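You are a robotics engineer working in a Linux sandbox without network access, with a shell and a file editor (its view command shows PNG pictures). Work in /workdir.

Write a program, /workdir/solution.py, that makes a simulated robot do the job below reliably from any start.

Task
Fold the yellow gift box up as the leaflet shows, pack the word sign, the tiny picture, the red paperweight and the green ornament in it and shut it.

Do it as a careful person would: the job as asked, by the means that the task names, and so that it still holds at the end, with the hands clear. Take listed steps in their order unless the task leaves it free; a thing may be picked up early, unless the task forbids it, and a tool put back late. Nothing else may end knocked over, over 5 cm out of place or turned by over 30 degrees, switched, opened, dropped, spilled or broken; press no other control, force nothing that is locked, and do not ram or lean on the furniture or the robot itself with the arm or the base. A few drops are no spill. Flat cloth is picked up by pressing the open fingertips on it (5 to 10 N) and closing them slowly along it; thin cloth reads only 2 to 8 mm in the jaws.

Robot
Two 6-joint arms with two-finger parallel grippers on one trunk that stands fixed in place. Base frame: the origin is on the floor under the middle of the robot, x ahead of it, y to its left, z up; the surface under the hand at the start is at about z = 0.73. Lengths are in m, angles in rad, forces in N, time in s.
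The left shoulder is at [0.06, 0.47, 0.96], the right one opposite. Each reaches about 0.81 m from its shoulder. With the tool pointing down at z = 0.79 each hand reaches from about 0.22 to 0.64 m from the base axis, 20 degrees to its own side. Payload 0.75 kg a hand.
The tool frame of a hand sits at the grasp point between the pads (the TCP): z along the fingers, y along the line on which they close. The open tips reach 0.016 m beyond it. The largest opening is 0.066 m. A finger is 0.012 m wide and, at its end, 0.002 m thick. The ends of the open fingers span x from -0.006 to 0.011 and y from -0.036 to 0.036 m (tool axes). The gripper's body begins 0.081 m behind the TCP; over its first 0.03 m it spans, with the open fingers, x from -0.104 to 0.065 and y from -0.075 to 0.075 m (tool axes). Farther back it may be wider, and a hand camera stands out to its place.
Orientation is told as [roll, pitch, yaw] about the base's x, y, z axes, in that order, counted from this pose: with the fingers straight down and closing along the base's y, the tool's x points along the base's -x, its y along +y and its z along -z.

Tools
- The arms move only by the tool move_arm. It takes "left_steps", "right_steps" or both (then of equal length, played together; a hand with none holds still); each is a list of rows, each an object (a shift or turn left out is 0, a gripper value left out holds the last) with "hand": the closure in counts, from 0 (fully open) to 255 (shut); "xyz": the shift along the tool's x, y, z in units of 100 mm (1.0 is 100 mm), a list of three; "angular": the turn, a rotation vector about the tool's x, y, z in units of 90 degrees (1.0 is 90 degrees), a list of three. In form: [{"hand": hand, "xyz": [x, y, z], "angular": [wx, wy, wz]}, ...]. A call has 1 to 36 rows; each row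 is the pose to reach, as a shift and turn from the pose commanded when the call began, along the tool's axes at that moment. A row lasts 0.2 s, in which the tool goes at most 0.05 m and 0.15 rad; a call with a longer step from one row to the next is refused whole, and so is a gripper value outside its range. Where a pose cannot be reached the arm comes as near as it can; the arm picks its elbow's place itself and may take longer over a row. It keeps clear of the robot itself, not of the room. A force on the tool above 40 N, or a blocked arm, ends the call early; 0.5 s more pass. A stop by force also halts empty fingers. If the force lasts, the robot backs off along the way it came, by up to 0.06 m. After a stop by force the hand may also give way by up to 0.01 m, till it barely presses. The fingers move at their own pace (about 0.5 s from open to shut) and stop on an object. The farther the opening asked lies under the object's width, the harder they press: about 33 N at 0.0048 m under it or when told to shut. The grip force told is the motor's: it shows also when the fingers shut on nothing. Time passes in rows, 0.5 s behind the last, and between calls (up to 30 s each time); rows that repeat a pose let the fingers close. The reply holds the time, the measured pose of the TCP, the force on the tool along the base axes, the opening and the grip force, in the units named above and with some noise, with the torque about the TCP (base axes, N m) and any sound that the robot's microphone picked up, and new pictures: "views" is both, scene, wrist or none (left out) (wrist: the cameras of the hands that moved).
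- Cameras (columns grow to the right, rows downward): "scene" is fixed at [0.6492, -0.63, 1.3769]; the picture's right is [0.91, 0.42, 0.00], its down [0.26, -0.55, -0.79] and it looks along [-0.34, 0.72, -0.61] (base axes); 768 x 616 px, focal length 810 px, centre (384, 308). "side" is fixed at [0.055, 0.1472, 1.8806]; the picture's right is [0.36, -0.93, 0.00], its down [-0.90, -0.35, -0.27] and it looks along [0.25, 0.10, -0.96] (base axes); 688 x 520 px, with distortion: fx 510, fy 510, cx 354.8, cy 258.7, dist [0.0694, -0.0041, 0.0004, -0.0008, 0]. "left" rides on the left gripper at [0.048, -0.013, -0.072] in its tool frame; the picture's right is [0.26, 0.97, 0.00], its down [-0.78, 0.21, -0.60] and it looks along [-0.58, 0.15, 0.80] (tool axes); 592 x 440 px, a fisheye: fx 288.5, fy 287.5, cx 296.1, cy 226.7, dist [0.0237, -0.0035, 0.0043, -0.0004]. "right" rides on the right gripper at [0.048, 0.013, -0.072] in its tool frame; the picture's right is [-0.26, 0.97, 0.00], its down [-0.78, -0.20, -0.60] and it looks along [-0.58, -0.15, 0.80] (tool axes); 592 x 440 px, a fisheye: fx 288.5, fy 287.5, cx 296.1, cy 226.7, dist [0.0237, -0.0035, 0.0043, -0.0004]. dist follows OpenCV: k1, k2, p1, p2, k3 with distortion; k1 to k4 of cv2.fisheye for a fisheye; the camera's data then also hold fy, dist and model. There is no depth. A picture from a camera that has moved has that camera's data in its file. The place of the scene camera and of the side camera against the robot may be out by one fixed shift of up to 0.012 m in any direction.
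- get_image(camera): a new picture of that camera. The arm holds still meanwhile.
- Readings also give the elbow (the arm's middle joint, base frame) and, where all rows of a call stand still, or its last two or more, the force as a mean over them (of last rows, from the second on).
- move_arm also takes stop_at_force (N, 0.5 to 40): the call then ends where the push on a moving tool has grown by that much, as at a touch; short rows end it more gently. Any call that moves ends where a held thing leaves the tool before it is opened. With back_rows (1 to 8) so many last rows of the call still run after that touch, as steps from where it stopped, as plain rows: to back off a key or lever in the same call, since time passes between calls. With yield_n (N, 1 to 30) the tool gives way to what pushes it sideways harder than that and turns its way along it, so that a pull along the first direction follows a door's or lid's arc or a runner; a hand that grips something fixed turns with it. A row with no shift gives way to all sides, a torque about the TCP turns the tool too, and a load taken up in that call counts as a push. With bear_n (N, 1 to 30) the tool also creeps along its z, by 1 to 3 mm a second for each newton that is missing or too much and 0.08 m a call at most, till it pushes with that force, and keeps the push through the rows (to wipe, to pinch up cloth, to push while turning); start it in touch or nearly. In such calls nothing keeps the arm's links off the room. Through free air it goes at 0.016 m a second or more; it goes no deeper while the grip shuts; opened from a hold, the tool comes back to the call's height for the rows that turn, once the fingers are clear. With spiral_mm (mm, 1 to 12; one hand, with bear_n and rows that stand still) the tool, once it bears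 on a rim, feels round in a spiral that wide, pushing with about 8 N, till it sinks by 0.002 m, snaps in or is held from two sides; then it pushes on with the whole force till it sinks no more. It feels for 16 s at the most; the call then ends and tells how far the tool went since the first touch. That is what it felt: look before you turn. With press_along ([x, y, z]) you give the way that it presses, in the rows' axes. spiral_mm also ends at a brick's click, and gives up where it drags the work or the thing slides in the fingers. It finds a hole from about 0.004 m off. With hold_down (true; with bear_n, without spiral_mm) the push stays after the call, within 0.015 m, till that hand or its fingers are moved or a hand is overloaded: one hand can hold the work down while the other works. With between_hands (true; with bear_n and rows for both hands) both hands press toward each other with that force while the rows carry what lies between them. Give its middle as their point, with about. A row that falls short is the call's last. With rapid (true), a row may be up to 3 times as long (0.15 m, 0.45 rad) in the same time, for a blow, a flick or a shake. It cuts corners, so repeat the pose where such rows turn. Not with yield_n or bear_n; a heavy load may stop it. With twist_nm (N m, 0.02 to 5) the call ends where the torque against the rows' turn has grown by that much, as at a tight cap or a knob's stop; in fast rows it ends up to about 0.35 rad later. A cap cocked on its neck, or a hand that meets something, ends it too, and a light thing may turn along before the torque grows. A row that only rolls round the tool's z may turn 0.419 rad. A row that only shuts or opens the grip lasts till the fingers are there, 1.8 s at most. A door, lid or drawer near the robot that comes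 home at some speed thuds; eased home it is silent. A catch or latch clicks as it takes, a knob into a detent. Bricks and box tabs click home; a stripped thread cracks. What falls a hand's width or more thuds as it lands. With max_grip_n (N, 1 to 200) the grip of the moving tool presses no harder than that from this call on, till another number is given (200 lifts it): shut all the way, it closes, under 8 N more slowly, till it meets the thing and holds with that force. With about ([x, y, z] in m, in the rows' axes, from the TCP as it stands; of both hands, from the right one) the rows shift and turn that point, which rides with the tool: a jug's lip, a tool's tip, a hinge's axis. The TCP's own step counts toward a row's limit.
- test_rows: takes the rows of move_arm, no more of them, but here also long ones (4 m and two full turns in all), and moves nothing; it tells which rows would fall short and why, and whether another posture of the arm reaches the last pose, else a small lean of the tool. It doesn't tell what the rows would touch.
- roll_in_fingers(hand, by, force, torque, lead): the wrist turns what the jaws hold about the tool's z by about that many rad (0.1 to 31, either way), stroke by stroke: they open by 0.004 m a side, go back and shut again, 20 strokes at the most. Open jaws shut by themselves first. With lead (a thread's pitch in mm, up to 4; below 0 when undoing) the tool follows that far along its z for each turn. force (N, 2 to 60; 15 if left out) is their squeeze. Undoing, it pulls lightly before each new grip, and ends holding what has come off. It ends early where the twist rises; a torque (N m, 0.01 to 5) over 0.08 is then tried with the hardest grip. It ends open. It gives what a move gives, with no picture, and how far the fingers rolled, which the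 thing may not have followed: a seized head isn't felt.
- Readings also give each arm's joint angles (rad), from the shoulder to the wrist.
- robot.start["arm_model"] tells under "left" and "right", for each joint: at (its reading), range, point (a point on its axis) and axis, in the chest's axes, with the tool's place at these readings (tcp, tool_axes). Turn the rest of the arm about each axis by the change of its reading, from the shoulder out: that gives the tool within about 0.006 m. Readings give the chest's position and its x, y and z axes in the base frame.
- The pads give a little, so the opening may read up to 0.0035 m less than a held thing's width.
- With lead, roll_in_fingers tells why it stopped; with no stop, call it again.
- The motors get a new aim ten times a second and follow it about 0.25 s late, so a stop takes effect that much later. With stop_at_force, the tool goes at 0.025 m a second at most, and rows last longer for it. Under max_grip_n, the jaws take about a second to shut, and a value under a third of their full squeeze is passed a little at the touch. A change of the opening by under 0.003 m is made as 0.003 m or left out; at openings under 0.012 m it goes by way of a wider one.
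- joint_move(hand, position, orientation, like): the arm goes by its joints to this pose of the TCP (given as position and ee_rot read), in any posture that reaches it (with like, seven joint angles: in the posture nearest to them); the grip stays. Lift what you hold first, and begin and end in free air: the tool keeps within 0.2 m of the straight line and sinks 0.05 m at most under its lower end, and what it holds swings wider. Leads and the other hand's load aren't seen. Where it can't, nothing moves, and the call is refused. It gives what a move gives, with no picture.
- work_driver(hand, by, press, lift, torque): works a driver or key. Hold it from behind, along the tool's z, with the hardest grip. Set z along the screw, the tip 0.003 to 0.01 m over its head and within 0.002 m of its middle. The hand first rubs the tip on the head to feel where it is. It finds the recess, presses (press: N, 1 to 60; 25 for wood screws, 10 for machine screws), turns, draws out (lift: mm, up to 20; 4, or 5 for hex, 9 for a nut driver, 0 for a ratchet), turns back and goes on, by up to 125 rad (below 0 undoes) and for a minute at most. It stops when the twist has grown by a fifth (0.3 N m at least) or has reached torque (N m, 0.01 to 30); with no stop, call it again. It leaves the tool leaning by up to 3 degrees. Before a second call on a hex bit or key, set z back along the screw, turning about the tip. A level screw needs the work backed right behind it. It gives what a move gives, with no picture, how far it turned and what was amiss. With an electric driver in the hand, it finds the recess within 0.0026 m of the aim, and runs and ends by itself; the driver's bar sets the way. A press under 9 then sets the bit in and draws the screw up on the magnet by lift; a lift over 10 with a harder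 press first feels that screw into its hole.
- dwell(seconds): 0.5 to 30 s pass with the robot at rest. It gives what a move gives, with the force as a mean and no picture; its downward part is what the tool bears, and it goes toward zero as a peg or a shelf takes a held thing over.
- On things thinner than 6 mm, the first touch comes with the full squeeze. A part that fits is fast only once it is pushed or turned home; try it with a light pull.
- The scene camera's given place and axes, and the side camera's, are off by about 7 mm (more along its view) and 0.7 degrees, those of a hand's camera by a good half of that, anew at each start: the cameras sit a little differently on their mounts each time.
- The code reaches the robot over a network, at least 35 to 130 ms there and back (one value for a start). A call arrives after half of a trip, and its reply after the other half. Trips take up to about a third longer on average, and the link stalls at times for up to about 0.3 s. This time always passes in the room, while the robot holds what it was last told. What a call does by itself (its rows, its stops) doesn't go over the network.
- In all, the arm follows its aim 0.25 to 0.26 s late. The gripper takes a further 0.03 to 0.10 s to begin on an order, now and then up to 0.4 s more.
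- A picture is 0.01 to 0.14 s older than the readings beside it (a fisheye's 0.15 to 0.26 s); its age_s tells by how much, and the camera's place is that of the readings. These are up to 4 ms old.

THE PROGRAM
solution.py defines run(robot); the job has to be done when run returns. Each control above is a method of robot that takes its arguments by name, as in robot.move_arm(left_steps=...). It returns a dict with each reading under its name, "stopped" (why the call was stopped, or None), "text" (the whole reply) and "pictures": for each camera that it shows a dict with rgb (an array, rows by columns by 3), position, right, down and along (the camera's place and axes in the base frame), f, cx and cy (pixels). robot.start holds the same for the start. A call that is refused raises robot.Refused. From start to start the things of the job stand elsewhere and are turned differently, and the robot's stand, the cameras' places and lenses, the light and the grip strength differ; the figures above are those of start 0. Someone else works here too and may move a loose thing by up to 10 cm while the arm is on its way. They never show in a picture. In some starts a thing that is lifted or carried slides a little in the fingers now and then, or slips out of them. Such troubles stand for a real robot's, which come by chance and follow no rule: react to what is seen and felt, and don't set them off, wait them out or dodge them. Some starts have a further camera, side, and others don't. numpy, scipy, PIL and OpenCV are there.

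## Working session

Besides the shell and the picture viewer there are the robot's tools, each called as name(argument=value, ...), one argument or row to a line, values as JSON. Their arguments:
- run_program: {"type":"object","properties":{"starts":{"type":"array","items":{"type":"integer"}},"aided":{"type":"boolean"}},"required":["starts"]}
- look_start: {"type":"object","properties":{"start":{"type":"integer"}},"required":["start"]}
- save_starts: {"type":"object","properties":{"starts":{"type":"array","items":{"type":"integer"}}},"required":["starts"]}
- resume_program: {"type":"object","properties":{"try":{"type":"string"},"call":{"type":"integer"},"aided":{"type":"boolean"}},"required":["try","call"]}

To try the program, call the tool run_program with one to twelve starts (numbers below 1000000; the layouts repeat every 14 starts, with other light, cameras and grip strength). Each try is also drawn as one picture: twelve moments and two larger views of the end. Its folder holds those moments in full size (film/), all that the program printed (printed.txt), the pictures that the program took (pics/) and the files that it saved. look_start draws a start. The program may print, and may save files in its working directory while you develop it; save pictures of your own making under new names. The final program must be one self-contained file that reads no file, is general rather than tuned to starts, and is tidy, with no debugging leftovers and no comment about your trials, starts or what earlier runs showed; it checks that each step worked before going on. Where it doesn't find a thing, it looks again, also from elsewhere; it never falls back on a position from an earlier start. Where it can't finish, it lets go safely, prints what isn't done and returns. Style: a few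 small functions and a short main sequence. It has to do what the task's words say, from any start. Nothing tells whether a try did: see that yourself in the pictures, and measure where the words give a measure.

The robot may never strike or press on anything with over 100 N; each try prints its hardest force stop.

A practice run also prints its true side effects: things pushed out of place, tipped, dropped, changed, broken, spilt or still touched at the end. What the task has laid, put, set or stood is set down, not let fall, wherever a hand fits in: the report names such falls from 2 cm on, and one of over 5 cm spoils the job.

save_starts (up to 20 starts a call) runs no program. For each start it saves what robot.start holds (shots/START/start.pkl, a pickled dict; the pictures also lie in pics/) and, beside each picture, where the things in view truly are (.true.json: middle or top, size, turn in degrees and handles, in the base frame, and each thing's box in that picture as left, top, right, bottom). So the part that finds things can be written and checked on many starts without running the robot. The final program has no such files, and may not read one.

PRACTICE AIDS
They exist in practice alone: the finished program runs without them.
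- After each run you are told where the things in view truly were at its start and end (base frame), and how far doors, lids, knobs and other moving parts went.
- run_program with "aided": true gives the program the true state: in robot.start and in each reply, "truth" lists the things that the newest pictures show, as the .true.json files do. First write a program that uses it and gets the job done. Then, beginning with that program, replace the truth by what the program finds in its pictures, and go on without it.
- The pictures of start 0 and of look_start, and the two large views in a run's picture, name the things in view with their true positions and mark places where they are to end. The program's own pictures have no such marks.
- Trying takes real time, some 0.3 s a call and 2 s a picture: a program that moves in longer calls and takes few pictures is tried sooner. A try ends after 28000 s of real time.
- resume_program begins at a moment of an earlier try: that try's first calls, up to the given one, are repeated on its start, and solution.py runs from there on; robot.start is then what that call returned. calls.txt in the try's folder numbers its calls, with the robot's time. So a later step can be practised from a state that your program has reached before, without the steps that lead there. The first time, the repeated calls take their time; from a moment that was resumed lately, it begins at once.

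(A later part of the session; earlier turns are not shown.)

```bash
cd /workdir; ls; wc -l src/*.py; cat solution.py; cat dev2.py
```

```text
__pycache__
booktest.py
box.py
build.py
calls.py
core.py
dev.py
dev2.py
dry.py
ed.py
geo.py
item.py
lay.py
lg.py
lib.py
lifttest.py
mont.py
off.py
old
ops.py
ov.py
ov2.py
pack.py
pics
plot.py
rig.py
runs
scan.py
scan2.py
see.py
shots
sol_tuck.py
solution.py
src
start0
t10.py
t11.py
t12.py
t13.py
t14.py
t15.py
t5.py
t6.py
t7.py
t8.py
t9.py
tables.pkl
tr.sh
track.py
  131 src/p1.py
  237 src/p2.py
  132 src/p3.py
  264 src/p4.py
   81 src/p5.py
  321 src/p6.py
  206 src/p7.py
  301 src/p8.py
   56 src/p9.py
 1729 total
import sys; sys.path.insert(0,'/workdir')
from dev2 import *
def main(g):
    g.survey(); B.fold_sides(g); B.fold_ears(g); B.fold_front_wall(g); B.fold_lid(g); B.pack(g); B.shut(g); g.peek('end')
def run(robot): drive(robot,main)
"""Development wrapper: logs estimates against the truth, saves state for resuming."""
import pickle, copy, traceback, time, sys, os
import box as B
from box import *
np.set_printoptions(precision=3,suppress=True,linewidth=200)
TRUE={'front':'front wall','top':'wall top','inner':'inner wall','back':'back wall','lid':'lid','tuck':'lid flap','left wing':'left lid wing','right wing':'right lid wing'}
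def short(n): return {'lid':'LID','tuck':'TK','front':'FW','back':'BW','top':'WT','inner':'IW'}.get(n) or ''.join(w[0] for w in n.split()).upper()
class Dev(Job):
    def __init__(s,robot,run=None):
        super().__init__(robot); s.D=D=type('D',(),{})(); D.log=[]; D.truth={}; D.pics=[]; D.n=0; D.time=robot.start['time']; D.out=open('log.txt','w'); D.tr=open('trace.txt','w'); D.reply=robot.start; D.t0=time.time(); D.peek=True; D.spent=[0,0]
        if run:
            L=pickle.load(open('/workdir/runs/%s/log.pkl'%run,'rb')); t=robot.start['time']
            k=max(i for i in range(len(L)) if abs(L[i]['time']-t)<=min(abs(l['time']-t) for l in L)+1e-6); D.log=L[:k+1]
            s.__dict__.update(pickle.loads(L[k]['state'])); s.table,s.around=[l for l in D.log if l.get('table')][-1]['table']; D.truth=L[k]['truth']; D.n=L[k]['n']; s.say('restored',k,L[k]['time'],t,L[k].get('tag'))
        else: s.note(robot.start)
    def say(s,*a): print(*a,file=s.D.out,flush=True); print(*a,file=s.D.tr,flush=True)
    def state(s): return pickle.dumps({k:v for k,v in s.__dict__.items() if k not in('robot','D','table','around')})
    def note(s,r):
        D=s.D; D.time=r.get('time',D.time)
        for t in r.get('truth',[]): D.truth[t['name'].replace('yellow gift box ','')]=t
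    def mark(s,tag,quiet=False):
        D=s.D; D.log.append(dict(time=D.time,n=D.n,state=s.state(),truth=dict(D.truth),tag=tag,table=(s.table,s.around) if s.table and not any(l.get('table') and l['table'][0] is s.table for l in D.log) else None))
        if not quiet: s.say('== %s: call %d, %.0f s, real %.0f (moves %.0f pics %.0f)'%(tag,D.n,D.time,time.time()-D.t0,*D.spent))
    def call(s,control,**kw):
        D=s.D; t=time.time(); r=super().call(control,**kw); D.spent[control=='get_image']+=time.time()-t; D.n+=1; s.note(r)
        if control=='get_image':
            for cam,p in r['pictures'].items(): D.pics.append(dict(n=D.n,cam=cam,picture={**p,'rgb':cv2.imencode('.png',p['rgb'])[1]},state=s.state(),truth=dict(D.truth)))
        else:
            D.reply=r; extra=[l for l in r['text'].split('\n') if not l.strip().startswith(('left_','right_','time','chest','left joints','right joints','stops so far','hardest press'))]
            if 1:
                for a in s.arms:
                    if a.name+'_steps' in kw:
                        R=s.box.T[:3,:3].T; f=[s.box.local(a.point((0,k*a.opening/2,16))).round(1) for k in (1,-1)]
                        print('%d %s r%d'%(D.n,a.name[0],len(kw[a.name+'_steps'])),*f[:1+(a.opening>1)],'F',(R@r[a.name+'_wrist_force']).round(),'o %.1f g %.1f'%(a.opening,r[a.name+'_grasp_force']),'miss',(R@(a.pose[:3,3]-a.chain(a.goal+a.offset)[0][:3,3])*1000).round(1),file=D.tr,flush=True)
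            if extra: s.say('   >> call %d'%D.n,' | '.join(extra)[:200])
        return r
    def play(s,orders,**kw):
        N=max(map(len,orders.values())); m=1e9
        for i in list(range(0,N,3))+[N-1]:
            H=[np.vstack(a.hull((orders[a][min(i,len(orders[a])-1)]-a.load-a.sag if a in orders else a.q)+a.offset)) for a in s.arms]; m=min(m,distance(cloud(H[0]),H[1]))
        if m<10: s.say('   !! hands within %.0f mm at call %d'%(m,s.D.n))
        return super().play(orders,**kw)
    def true(s,n):
        t=s.D.truth.get(TRUE.get(n,n)) or s.D.truth.get(n+' wall'); return t['now'] if t and 'now' in t else np.nan
    def angles(s,names=NAMES[1:]): return ' '.join('%s%.0f'%(short(n),s.true(n)) for n in names if abs(s.true(n))>.5)
    def info(s):
        t=s.D.truth.get('yellow gift box'); return '(%.3f %.3f %.1f tilt %s)'%(*t['centre'][:2],t['yaw'],t['tilt']) if t else ''
    def peek(s,tag=''):
        if s.D.peek and s.D.truth: s.call('get_image',camera='scene'); s.say('  ',tag,s.angles(),s.info(),'open %.1f %.1f'%(s.left.opening,s.right.opening))
    def wait(s,seconds):
        super().wait(seconds)
        if seconds>10 or getattr(s.D,'peek_all',0): s.peek('held')
    def survey(s):
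        super().survey(); s.say('survey',round(s.box.x,3),round(s.box.y,3),round(s.box.yaw,1),s.info(),len(s.table.board)); s.mark('survey')
    def observe(s,expected={},*a,**k):
        n=len(s.D.pics); super().observe(expected,*a,**k); b=s.box
        s.say('  seen %.3f %.3f %.1f'%(b.x,b.y,b.yaw),s.info(),' '.join('%s %.0f/%.0f'%(short(k),b.angles[k],s.true(k)) for k in NAMES[1:] if k in expected or abs(b.angles[k]-s.true(k))>7),'views %d cert %.2f'%(len(s.D.pics)-n,B.last_cert),'call %d'%s.D.n); s.mark('seen',True)
    def save(s): pickle.dump(s.D.log,open('log.pkl','wb')); pickle.dump(s.D.pics,open('pics.pkl','wb'))
def traced(g,name,show=lambda r,a:''):
    f=getattr(B,name)
    def w(*a,**k):
        r=f(*a,**k); t=show(r,a)
        if t is not None: g.say('  %s'%name,t)
        return r
    setattr(B,name,w)
def stepped(g,name):
    f=getattr(B,name)
    def w(job,*a):
        g.mark('%s %s'%(name,a[0] if a and isinstance(a[0],str) else ''))
        try: return f(job,*a)
        except Trouble as t: g.say('  TROUBLE',t,[(x.name,x.lineno) for x in traceback.extract_tb(t.__traceback__)[1:4]]); raise
    setattr(B,name,w)
def brief(c):
    if isinstance(c,np.ndarray): return str(c[:,2].round(1))+'x%+.0f'%c[2,0] if c.shape==(3,3) else ''
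    if isinstance(c,tuple): return ','.join(map(brief,c))
    if isinstance(c,Flap): return 'y%.0f'%c.crease[1]
    return str(c) if isinstance(c,(int,float)) else ''
def tell(p,box):
    if not p.arm: return 'none'
    h=p.hold; return '%.0f %s %s hold %s %s'%(p.worth,p.arm.name,brief(p.choice),box.local(apply(h.pose,h.finger/1000))[:2].round(),(box.T[:3,:3].T@h.pose[:3,2]).round(1))
def instrument(g):
    import importlib
    cert=B.certainty
    def c(*a): B.last_cert=cert(*a); return B.last_cert
    B.certainty=c; B.print=lambda *a:(g.say('  PRINT',*a),print(*a))
    traced(g,'settle',lambda r,a:tell(r,g.box))
    def gift(r,a):
        p=g.gifts[a[1]]; t=g.D.truth.get(a[1]); l=g.box.local(p.point((0,0,0)))
        return '%s %.2f f%d err(%.0f %.0f) in box (%.0f %.0f %.0f) call %d'%(a[1],p.score,p.floor,(p.x-t['centre'][0])*1e3,(p.y-t['centre'][1])*1e3,l[0],l[1],p.yaw-g.box.yaw,g.D.n) if t else a[1]
    traced(g,'find_gift',gift)
    for n in ('swivel','prise_side','mash_wing','move_gift','fold_side','fold_ear','fold_front','stand_front','latch_front','carry','raise_lid','turn_flap','mash_flap','pack_gift','shut_lid','swing_lid','tuck_in'):
        if hasattr(B,n): stepped(g,n)
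def drive(robot,main,run=None):
    import importlib; keep=dict(B.__dict__)
    g=Dev(robot,run); instrument(g)
    try: main(g); g.mark('end')
    except Exception as e: g.say('FAILED',repr(e),[(f.name,f.lineno) for f in traceback.extract_tb(e.__traceback__)]); print('FAILED',repr(e))
    finally: g.save(); B.__dict__.update(keep)
class Stub:
    Refused=KeyError
    def __init__(s,n): s.start=pickle.load(open('/workdir/shots/%d/start.pkl'%n,'rb'))
class Dry(Job):
    """Follows orders perfectly, to check plans offline."""
    def __init__(s,n):
        super().__init__(Stub(1)); s.box,s.table=pickle.load(open('/workdir/tables.pkl','rb'))[n]; s.around=s.table.tall+s.table.low; s.calls=0; s.heard='click'; s.near=60
        for a in s.arms: a.q=a.goal=a.joints(pose([0.3,-0.3*a.side,0.98],DOWN))
    def play(s,orders,**kw):
        N=max(map(len,orders.values()))
        for i in list(range(0,N,3))+[N-1]:
            H=[np.vstack(a.hull((orders[a][min(i,len(orders[a])-1)]-a.load-a.sag if a in orders else a.q)+a.offset)) for a in s.arms]; m=distance(cloud(H[0]),H[1]); s.near=min(s.near,m)
            if m<10: print('   !! hands %.0f'%m,[f.name for f in traceback.extract_stack()[-5:-1]])
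        for a in orders: a.force=0; a.q=a.goal; a.opening=a.grip or getattr(s,'held',0)
        s.calls+=1
    def clamp(s,arm,T,opening=46): s.descend(arm,T,opening,slanting=True); s.go(arm,T,grip=0); arm.opening=3
    def wait(s,t): s.held=0
    def snap(s,arm): pass
    def observe(s,expected={}):
        free=[a for a in s.arms if not s.hold or a is not s.hold.arm]; spot=np.mean([PANELS[name].outline.mean(0) for name in expected or ['base']], 0) / 2
        for arm,way in zip(free*2,LOOKS[:2]):
            try: s.look(arm,s.box.point((*spot,20)),*way)
            except Trouble as t: print('   look:',t)
            if len(free)>1: s.park(arm)
        s.box=s.box.bent(expected)
```

```bash
cd /workdir; cat src/p1.py src/p2.py src/p3.py
```

```text
"""Folds the gift box as its leaflet shows, packs the four gifts in it and shuts it.

Poses are 4x4 matrices in the base frame, in m. Points on the box, the gifts and the fingers are in mm,
and crease angles in degrees. The box's frame lies under the middle of its base, with y towards the lid.
"""
import re
from collections import namedtuple
from contextlib import suppress
from itertools import product

import cv2
import numpy as np
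from numpy.linalg import inv, norm
from scipy.ndimage import distance_transform_edt, gaussian_filter, gaussian_filter1d, map_coordinates, maximum_filter1d
from scipy.spatial import cKDTree
from scipy.spatial.transform import Rotation

X, Y, Z = np.eye(3)
TABLE = 0.73


class Trouble(Exception):
    """Something did not go as planned."""


# ---------------------------------------------------------------- geometry

def sin(degrees):
    return np.sin(np.radians(degrees))


def cos(degrees):
    return np.cos(np.radians(degrees))


def unit(v):
    return np.asarray(v, float) / norm(v)


def turn(axis, degrees):
    """The rotation about a unit axis."""
    K = np.array([[0, -axis[2], axis[1]], [axis[2], 0, -axis[0]], [-axis[1], axis[0], 0]])
    return np.eye(3) + sin(degrees) * K + (1 - cos(degrees)) * K @ K


def rotvec(R):
    return Rotation.from_matrix(R).as_rotvec()


def pose(position, axes=np.eye(3)):
    T = np.eye(4)
    T[:3, :3], T[:3, 3] = axes, position
    return T


def twist(six):
    return pose(six[:3], Rotation.from_rotvec(six[3:]).as_matrix())


def apply(T, points):
    return np.asarray(points) @ T[:3, :3].T + T[:3, 3]


def moved(T, mm):
    return pose(np.asarray(mm) / 1000) @ T


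def backed(T, mm):
    """The tool's pose drawn back along its fingers."""
    return moved(T, -T[:3, 2] * mm)


def blend(A, B, share):
    step = Rotation.from_rotvec(share * rotvec(A[:3, :3].T @ B[:3, :3])).as_matrix()
    return pose(A[:3, 3] * (1 - share) + B[:3, 3] * share, A[:3, :3] @ step)


def gap(A, B):
    """The distance (m) and the angle (rad) between two poses."""
    return norm(A[:3, 3] - B[:3, 3]), norm(rotvec(A[:3, :3].T @ B[:3, :3]))


def aim(fingers, back):
    """Tool axes with the fingers along one direction and the hand's bulky side towards another."""
    z = unit(fingers)
    x = -unit(back - (back @ z) * z)
    return np.array([x, np.cross(z, x), z]).T


def lean(way, tilt, back=None):
    """Tool axes with the fingers tilted from straight down towards a level direction."""
    return aim(unit(way) * sin(tilt) - Z * cos(tilt), way if back is None else back)


def block(*spans, step=12):
    """Points on the faces of a cuboid."""
    axes = [np.linspace(low, high, int((high - low) / step) + 2) for low, high in spans]
    points = np.stack(np.meshgrid(*axes), -1).reshape(-1, 3)
    return points[((points == points.min(0)) | (points == points.max(0))).any(1)]


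def cloud(*parts):
    return cKDTree(np.vstack([np.zeros(3), *parts]))


def distance(things, points):
    """How near (mm, 60 at the most) the points come to a cloud."""
    return min(things.query(points, distance_upper_bound=0.06)[0].min(), 0.06) * 1000


class Frame:
    """A frame that lies on the table."""

    def __init__(self, x, y, yaw):
        self.x, self.y, self.yaw = x, y, yaw
        self.T = pose([x, y, TABLE], turn(Z, yaw))

    def point(self, mm):
        return apply(self.T, np.asarray(mm) / 1000)

    def way(self, v):
        return self.T[:3, :3] @ v

    def local(self, points):
        return apply(inv(self.T), points) * 1000

    def tool(self, mm, axes, finger):
        """The tool's pose, with these axes, that puts a point of the fingers at a point of the frame."""
        return self.T @ pose((np.asarray(mm) - axes @ finger) / 1000, axes)


# ---------------------------------------------------------------- the arms

HANDS = {'left': -1, 'right': 1}
DOWN = np.diag([-1.0, 1, -1])
OPEN = 66
TIP = np.array([0, 0, 16.0])
LIMITS = np.array([[-3.04, 3.04], [-1.8, 1.22], [0.45, 3.1], [-3.04, 3.04], [0.03, 2.19], [-3.04, 3.04]])
STIFFNESS = np.array([70, 280, 330, 32, 130, 30.0])  # N m per rad
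# How far the joints stay behind their orders (rad), as a constant and per m of reach.
SAG = np.array([[0, 22, -13, 0, 8, 0], [0, -60, 35, 0, -20, 0]]) / 1000
DEADBAND = np.array([[1.4, 3.5, 7.5, 3.7, 3.2, 1.5], [0, 23, 0, 0, 0, 0]]) / 1000
# The robot's own shelf lies behind this x and below this z.
SHELF = 0.175, 0.85
FINGER = np.array([(x * (6 + 21 * min(t, 1)), y, 16 - 64 * t) for t in np.arange(0, 1.45, 0.12)
                   for x in (-1, 0, 1) for y in (4 * min(t, 1), 2 + 26 * min(t, 1))])
PALM = np.vstack([block((-22, 18), (-77, 77), (-100, -75)), block((-40, 22), (-32, 32), (-230, -100), step=16),
                  block((-120, -40), (-23, 23), (-140, -96), step=16), block((18, 65), (-22, 22), (-95, -70), step=16)])
FOREARM = np.array([(cos(a), sin(a)) for a in range(0, 360, 45)]) * 0.03


def wrapped(angle):
    return (angle + np.pi) % (2 * np.pi) - np.pi


def toe(axes, across=0.0):
    """The lowest point of the shut fingertips, or of the one whose inner face is that far from the middle."""
    return np.array([-6 * np.clip(axes[2, 0] * 20, -1, 1), across or -2 * np.clip(axes[2, 1] * 5, -1, 1), 16])


def fingertip(axes, way, opening):
    """The tip of the finger that lies towards a direction."""
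    return np.array([0, opening / 2 * np.sign(axes[:, 1] @ way), 16])


class Arm:
    """One arm: its shape, its errors, where it is, and what it must be told to get somewhere."""

    def __init__(self, name, reply):
        self.name, self.side = name, HANDS[name]
        self.shoulder = np.array([0.06, -0.47 * self.side, 0.96])
        self.offset, self.mount = np.zeros((2, 6))  # errors of the joints' readings and of the camera's place
        self.bias, self.sag, self.heading, self.load = np.zeros((4, 6))
        self.read(reply)
        self.command, self.goal, self.grip, self.astray = self.reading, self.q, OPEN, False

    def read(self, reply):
        name = self.name
        self.reading = pose(reply[name + '_position'], Rotation.from_euler('xyz', reply[name + '_ee_rot']).as_matrix() @ DOWN)
        self.opening, self.force = reply[name + '_opening'] * 1000, norm(reply[name + '_wrist_force'])
        self.q = np.delete(reply[name + '_joint angles'], 2)
        try:
            finer = self.joints(self.reading, self.q)
        except Trouble:
            return
        if np.abs(finer - self.q).max() < 0.01:
            self.q = finer

    def chain(self, q):
        """The tool's pose at these joint angles, a point on each joint's axis, and the axes."""
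        place, R, points, axes = self.shoulder, np.eye(3), [], []
        roll = Z * self.side
        for axis, angle, link in zip((roll, Y, Y, roll, Y, roll), np.degrees(q), (0 * Z, X * 0.06 + Z * 0.3, Z * 0.3, 0 * Z, 0 * Z, Z * 0.2)):
            points.append(place)
            axes.append(R @ axis)
            R = R @ turn(axis, angle)
            place = place + R @ link
        return pose(place, R), np.array(points), np.array(axes)

    def joints(self, T, near=None):
        """The joint angles that give a pose."""
        wrist = T[:3, 3] - 0.2 * T[:3, 2] - self.shoulder
        far, upper, bend = norm(wrist), np.hypot(0.06, 0.3), np.arctan2(0.06, 0.3)
        if far > upper + 0.299:
            raise Trouble('the %s hand does not reach' % self.name)
        swing = np.arctan2(wrist[1], wrist[0])
        lift = np.arctan2(norm(wrist[:2]), wrist[2]) - np.arccos((upper ** 2 + far ** 2 - 0.09) / (2 * upper * far)) - bend
        elbow = np.pi - np.arccos((upper ** 2 + 0.09 - far ** 2) / (0.6 * upper)) + bend
        M = (turn(Z, np.degrees(swing)) @ turn(Y, np.degrees(lift + elbow))).T @ T[:3, :3]
        first, pitch, last = np.arctan2(M[1, 2], M[0, 2]), np.arccos(np.clip(M[2, 2], -1, 1)), np.arctan2(M[2, 1], -M[2, 0])
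        postures = [np.array([self.side * swing, lift, elbow, self.side * wrapped(first + flip), pitch * np.cos(flip),
                              self.side * wrapped(last + flip)]) for flip in (0, np.pi)]
        return postures[0] if near is None else min(postures, key=lambda q: np.abs(wrapped(q - near)).sum())

    @property
    def pose(self):
        return self.chain(self.q + self.offset)[0]

    def point(self, finger):
        return apply(self.pose, np.asarray(finger) / 1000)

    def hull(self, q=None, opening=None):
        """Points on both fingers, the palm and the forearm; as they stand now, unless told otherwise."""
        T, points, axes = self.chain(self.q + self.offset if q is None else q)
        finger = FINGER + Y * (self.opening if opening is None else opening) / 2
        forearm = np.linspace(points[2], points[3], 14)[:, None] + FOREARM @ [axes[2], np.cross(axes[2], axes[3])]
        return [apply(T, part / 1000) for part in (finger, finger * (1, -1, 1), PALM)] + [forearm.reshape(-1, 3)]

    def sweep(self, poses, opening):
        """The arm's hulls at the poses, and the room (mm) left to its limits, the table and the shelf."""
        try:
            Q = np.array([self.joints(T) for T in poses])
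        except Trouble:
            return None, -np.inf
        slack = min((Q - LIMITS[:, 0]).min(), (LIMITS[:, 1] - Q).min(), 1.5 - np.abs(np.diff(Q, axis=0)).max(initial=0))
        if slack < 0:
            return None, -np.inf
        hulls = np.array([np.vstack(self.hull(q, opening)) for q in Q])
        shelf = np.maximum(hulls[..., 0] - SHELF[0], hulls[..., 2] - SHELF[1]).min()
        return hulls, min(slack * 150, shelf * 1000, (hulls[:, 2 * len(FINGER):, 2].min() - TABLE) * 1000)

    def orders(self, poses, forces=None, finger=TIP):
        """Joint orders that take the true tool through the poses while a point of the fingers exerts the forces."""
        q, before, orders = self.q if forces is None else self.goal, self.load, []
        for i, T in enumerate(poses):
            last, q = q, self.joints(T, q + self.offset) - self.offset
            _, points, axes = self.chain(q)
            if forces is None:
                self.load = before * max(0, 1 - (i + 1) / min(3, len(poses)))
            else:
                self.load = np.cross(axes, apply(T, finger / 1000) - points) @ forces[i] / STIFFNESS
            reach = np.array([1, norm((points[4] - points[0])[:2])])
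            self.heading = np.clip(self.heading + (q - last) / 0.0012, -1, 1)
            self.sag = reach @ SAG + self.bias
            orders.append(q + self.load + self.sag + self.heading * (reach @ DEADBAND))
        self.goal = q
        return orders

    def row(self, T):
        step = inv(self.command) @ T
        return dict(hand=int(round(255 * (1 - self.grip / OPEN))), xyz=(step[:3, 3] * 10).tolist(),
                    angular=(rotvec(step[:3, :3]) / (np.pi / 2)).tolist())


class Rig:
    """Moves both arms."""

    def __init__(self, robot):
        self.robot, self.heard, self.slipped = robot, '', False
        self.left, self.right = self.arms = [Arm(name, robot.start) for name in HANDS]

    def other(self, arm):
        return self.right if arm is self.left else self.left

    def call(self, control, **arguments):
        try:
            reply = getattr(self.robot, control)(**arguments)
        except self.robot.Refused as refusal:
            raise Trouble('a move was refused: %s' % refusal)
        self.heard += ' '.join(re.findall('heard: .*', reply['text']))
        if control != 'get_image':
            for arm in self.arms:
                arm.read(reply)
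        return reply

    def play(self, orders, **options):
        """Sends joint orders, {arm: [q, ...]}, as rows."""
        rows, last = [], {arm: arm.command for arm in orders}
        for i in range(max(map(len, orders.values()))):
            new = {arm: arm.chain(Q[min(i, len(Q) - 1)])[0] for arm, Q in orders.items()}
            count = int(max(max(np.divide(gap(last[arm], new[arm]), (0.048, 0.145))) for arm in orders)) + 1
            rows += [{arm: blend(last[arm], new[arm], (k + 1) / count) for arm in orders} for k in range(count)]
            last = new
        while rows:
            sent, rows = rows[:36], rows[36:]
            reply = self.call('move_arm', **{arm.name + '_steps': [arm.row(row[arm]) for row in sent] for arm in orders}, **options)
            for arm in orders:
                arm.command = sent[-1][arm]
            rows = self.unplayed(reply, sent) + rows

    def unplayed(self, reply, sent):
        """The rows that are to be sent again because a call ended early."""
        if 'out of reach' in reply['text']:
            for arm in sent[0]:
                arm.command, arm.load, arm.astray = arm.chain(arm.q + arm.sag)[0], np.zeros(6), True
            raise Trouble('a hand fell short')
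        if not reply['stopped']:
            return []
        for arm in self.arms:
            if arm in sent[0]:
                arm.command, arm.load = arm.reading, np.zeros(6)
            else:
                arm.astray = True
        if 'left the tool' not in reply['stopped']:
            raise Trouble('a hand was stopped by force')
        self.slipped = True
        rest = sent[int(re.search(r'row (\d+)', reply['stopped']).group(1)) - 1:]
        return [{arm: blend(arm.command, T, share) for arm, T in rest[0].items()} for share in (0.33, 0.67)] + rest

    def go(self, arm, *poses, step=15, grip=None, rest=1, free=True, **options):
        """Moves along straight lines, step mm to a row. Where the hand ends free, the miss corrects later orders."""
        path = [arm.pose]
        for T in poses:
            last = path[-1]
            count = max(1, int(np.ceil(max(np.divide(gap(last, T), (step / 1000, min(0.1, step * 0.008)))) - 1e-6)))
            path += [blend(last, T, (i + 1) / count) for i in range(count)]
        if step > 6:
            path[-1:] = [blend(*path[-2:], share) for share in (0.6, 0.9, 1)]
        if grip is not None:
            arm.grip = min(grip, OPEN)
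        start, Q = arm.q, arm.orders(path[1:])
        self.play({arm: Q + Q[-1:] * rest}, **options)
        miss = arm.goal - arm.q
        if free and rest and np.abs(miss).max() < 0.03:
            arm.bias = arm.bias + miss * np.where(np.abs(arm.q - start) > 0.004, 0.45, 0.15)

    def bear(self, arm, poses, forces, finger=TIP, **options):
        """Moves a row to a pose, with the forces."""
        Q = arm.orders(poses, forces, finger)
        self.play({arm: Q + Q[-1:]}, **options)

    def regain(self, arm):
        """Gives an arm whose command is in doubt a known one again."""
        arm.astray = False
        self.call('joint_move', hand=arm.name, position=arm.command[:3, 3].tolist(), like=np.insert(arm.q, 2, 0).tolist(),
                  orientation=Rotation.from_matrix(arm.command[:3, :3] @ DOWN).as_euler('xyz').tolist())

    def wait(self, seconds):
        self.call('dwell', seconds=seconds)


class Strut:
    """A hand that keeps its place along one direction by pushing as hard as that takes."""

    def __init__(self, arm, finger, way):
        self.arm, self.finger, self.way, self.force, self.target = arm, finger, way, 0.0, None

    def orders(self, T, extra=0):
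        self.target = apply(T, self.finger / 1000)
        return self.arm.orders([T] * 3, [self.way * self.force + extra] * 3, self.finger)

    def learn(self):
        _, points, axes = self.arm.chain(self.arm.q)
        place = self.arm.point(self.finger)
        give = ((np.cross(axes, place - points) @ self.way) ** 2 / STIFFNESS).sum()
        self.force = np.clip(self.force + 0.8 * ((self.target - place) @ self.way) / give, 0, 14)


# ---------------------------------------------------------------- the box

CARD = 3.0
Panel = namedtuple('Panel', 'parent crease way outline')


def make_panels():
    """The flat blank: each panel's parent, a point of its crease, the way it extends from there, and its outline."""
    middle = {
        'base': (None, (0, 0), Y, [(85.5, -70.6), (85.5, 70.6)]),
        'front': ('base', (0, -70.6), -Y, [(85.5, -70.6), (85.5, -109.5)]),
        'top': ('front', (0, -109.5), -Y, [(82.5, -109.5), (82.3, -116.4)]),
        'inner': ('top', (0, -116.4), -Y, [(82.3, -116.4), (81.3, -154.9), (65.5, -154.9), (63, -157.4), (31.5, -157.4), (29, -154.9)]),
        'back': ('base', (0, 70.6), Y, [(85.5, 70.6), (85.5, 109.7)]),
        'lid': ('back', (0, 109.7), Y, [(81.2, 109.7), (81.2, 241)]),
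        'tuck': ('lid', (0, 241), Y, [(76.2, 241), (65.3, 273)])}
    paired = {
        'side': ('base', (85.5, 0), X, [(85.5, -67.2), (125, -67.2), (125, 67.2), (85.5, 67.2)]),
        'front ear': ('%s side', (0, -67.2), -Y, [(88.5, -67.2), (88.5, -117.9), (113.6, -117.9), (123, -97), (123, -67.2)]),
        'back ear': ('%s side', (0, 67.2), Y, [(88.5, 67.2), (88.5, 114.4), (113.2, 114.4), (123, 94), (123, 67.2)]),
        'wing': ('lid', (81.2, 0), X, [(81.2, 115), (90.8, 118.5), (100.1, 128.2), (107.1, 139.4), (112.5, 151.5), (112.5, 223.4), (81.2, 235.7)])}
    panels = {name: Panel(parent, np.array([*crease, CARD / 2]), way, np.array(half + [(-x, y) for x, y in half[::-1]]))
              for name, (parent, crease, way, half) in middle.items()}
    for (hand, s), (name, (parent, crease, way, outline)) in product(HANDS.items(), paired.items()):
        panels[hand + ' ' + name] = Panel(parent.replace('%s', hand), np.array([*crease, CARD / 2]) * (s, 1, 1), way * (s, 1, 1),
                                          np.array(outline) * (s, 1))
    return panels


PANELS = make_panels()
NAMES = list(PANELS)
SIDES = 'right side', 'left side'


def make_edges():
    """Points on all edges of both faces: their panel, place, direction, way into the panel, and crease (-1 on a cut edge)."""
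    rows = []
    for name, panel in PANELS.items():
        spin = np.sign(cv2.contourArea(np.float32(panel.outline), True))
        for a, b in zip(panel.outline, np.roll(panel.outline, -1, 0)):
            along = np.r_[unit(b - a), 0]
            for p in np.linspace(a, b, 2 * int(np.ceil(norm(b - a) / 4)) + 1)[1::2]:
                joined = [other for other in NAMES if other != name
                          and cv2.pointPolygonTest(np.float32(PANELS[other].outline), tuple(p), True) > -0.2]
                crease = NAMES.index(name if joined[0] == panel.parent else joined[0]) if joined else -1
                rows += [(NAMES.index(name), (*p, z), along, spin * np.cross(Z, along), crease) for z in (0, CARD)]
    return [np.array(column) for column in zip(*rows)]


OWNER, FLAT, ALONG, INWARD, CREASE = make_edges()
STENCILS = [cv2.erode(cv2.fillPoly(np.zeros((600, 600), np.uint8), [np.int32((panel.outline + 300) * 8 + 0.5)], 1, shift=3),
                      np.ones((2, 2), np.uint8)) for panel in PANELS.values()]


def folded(angles):
    """Where each panel is (mm, box frame) at these crease angles."""
    places = {'base': np.eye(4)}
    for name in NAMES[1:]:
        parent, crease, way, _ = PANELS[name]
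        R = turn(np.cross(way, Z), angles.get(name, 0))
        places[name] = places[parent] @ pose(crease - R @ crease, R)
    return places


def side_of(name):
    return HANDS.get(name.split()[0], 0)


class Box(Frame):
    """Where the box lies and how far each of its creases is folded."""

    def __init__(self, x, y, yaw, angles):
        super().__init__(x, y, yaw)
        self.angles = {**dict.fromkeys(NAMES, 0), **angles}

    def bent(self, angles):
        return Box(self.x, self.y, self.yaw, {**self.angles, **angles})

    def at(self, x, y, yaw):
        return Box(x, y, yaw, self.angles)

    def edges(self, shift=0.0):
        """The edge points, shifted along their edges, and which of them show as edges."""
        places = np.array(list(folded(self.angles).values()))[OWNER]
        bend = np.array([self.angles[name] for name in NAMES] + [0])[CREASE]
        flat = FLAT + shift * ALONG + INWARD * (FLAT[:, 2] / 2 * np.tan(np.radians(np.clip(bend, 0, 120)) / 2))[:, None]
        return self.point(np.einsum('nij,nj->ni', places[:, :3, :3], flat) + places[:, :3, 3]), (CREASE < 0) | (bend > 25)

    def faces(self):
        """The outlines of both faces of each panel."""
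        return [self.point(apply(M, np.insert(panel.outline, 2, z, 1)))
                for M, panel in zip(folded(self.angles).values(), PANELS.values()) for z in (0, CARD)]

    def standing(self, spared=()):
        """Points on what stands up from the table, leaving out the spared panels."""
        points = self.edges()[0]
        return points[(points[:, 2] > TABLE + 0.012) & ~np.isin(OWNER, [NAMES.index(name) for name in spared])]

    def in_sight(self, eye, points):
        """Which of the points no panel hides from the eye."""
        seen = np.ones(len(points), bool)
        for M, stencil in zip(folded(self.angles).values(), STENCILS):
            start, ends = apply(inv(M), self.local(points)), apply(inv(M), self.local(eye))
            t = (CARD / 2 - start[:, 2]) / (ends[2] - start[:, 2] + 1e-9)
            u, v = np.clip((start + t[:, None] * (ends - start))[:, :2] + 300.5, 0, 599).astype(int).T
            seen &= ~((t > 0) & (t < 1) & (stencil[v, u] > 0))
        return seen

    def tipped(self, y, degrees):
        """The move that tips the box about its line at y, so that the other end rises."""
        T = self.T @ pose(Y * y / 1000)
        return T @ pose(0, turn(X, -np.sign(y) * degrees)) @ inv(T)


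class Flap:
    """A flap whose parent lies on the table, seen at one place along its crease."""

    def __init__(self, name, along):
        panel = PANELS[name]
        self.inward, self.along = -panel.way, np.abs(np.cross(Z, panel.way))
        self.crease = panel.crease + self.along * along
        self.length = ((panel.outline - panel.crease[:2]) @ panel.way[:2]).max()

    def out(self, angle):
        """The way from the crease to the free edge."""
        return Z * sin(angle) - self.inward * cos(angle)

    def under(self, angle, radius):
        """A point of the face that lay on the table."""
        return self.crease + self.out(angle) * radius - self.out(angle + 90) * CARD / 2
```

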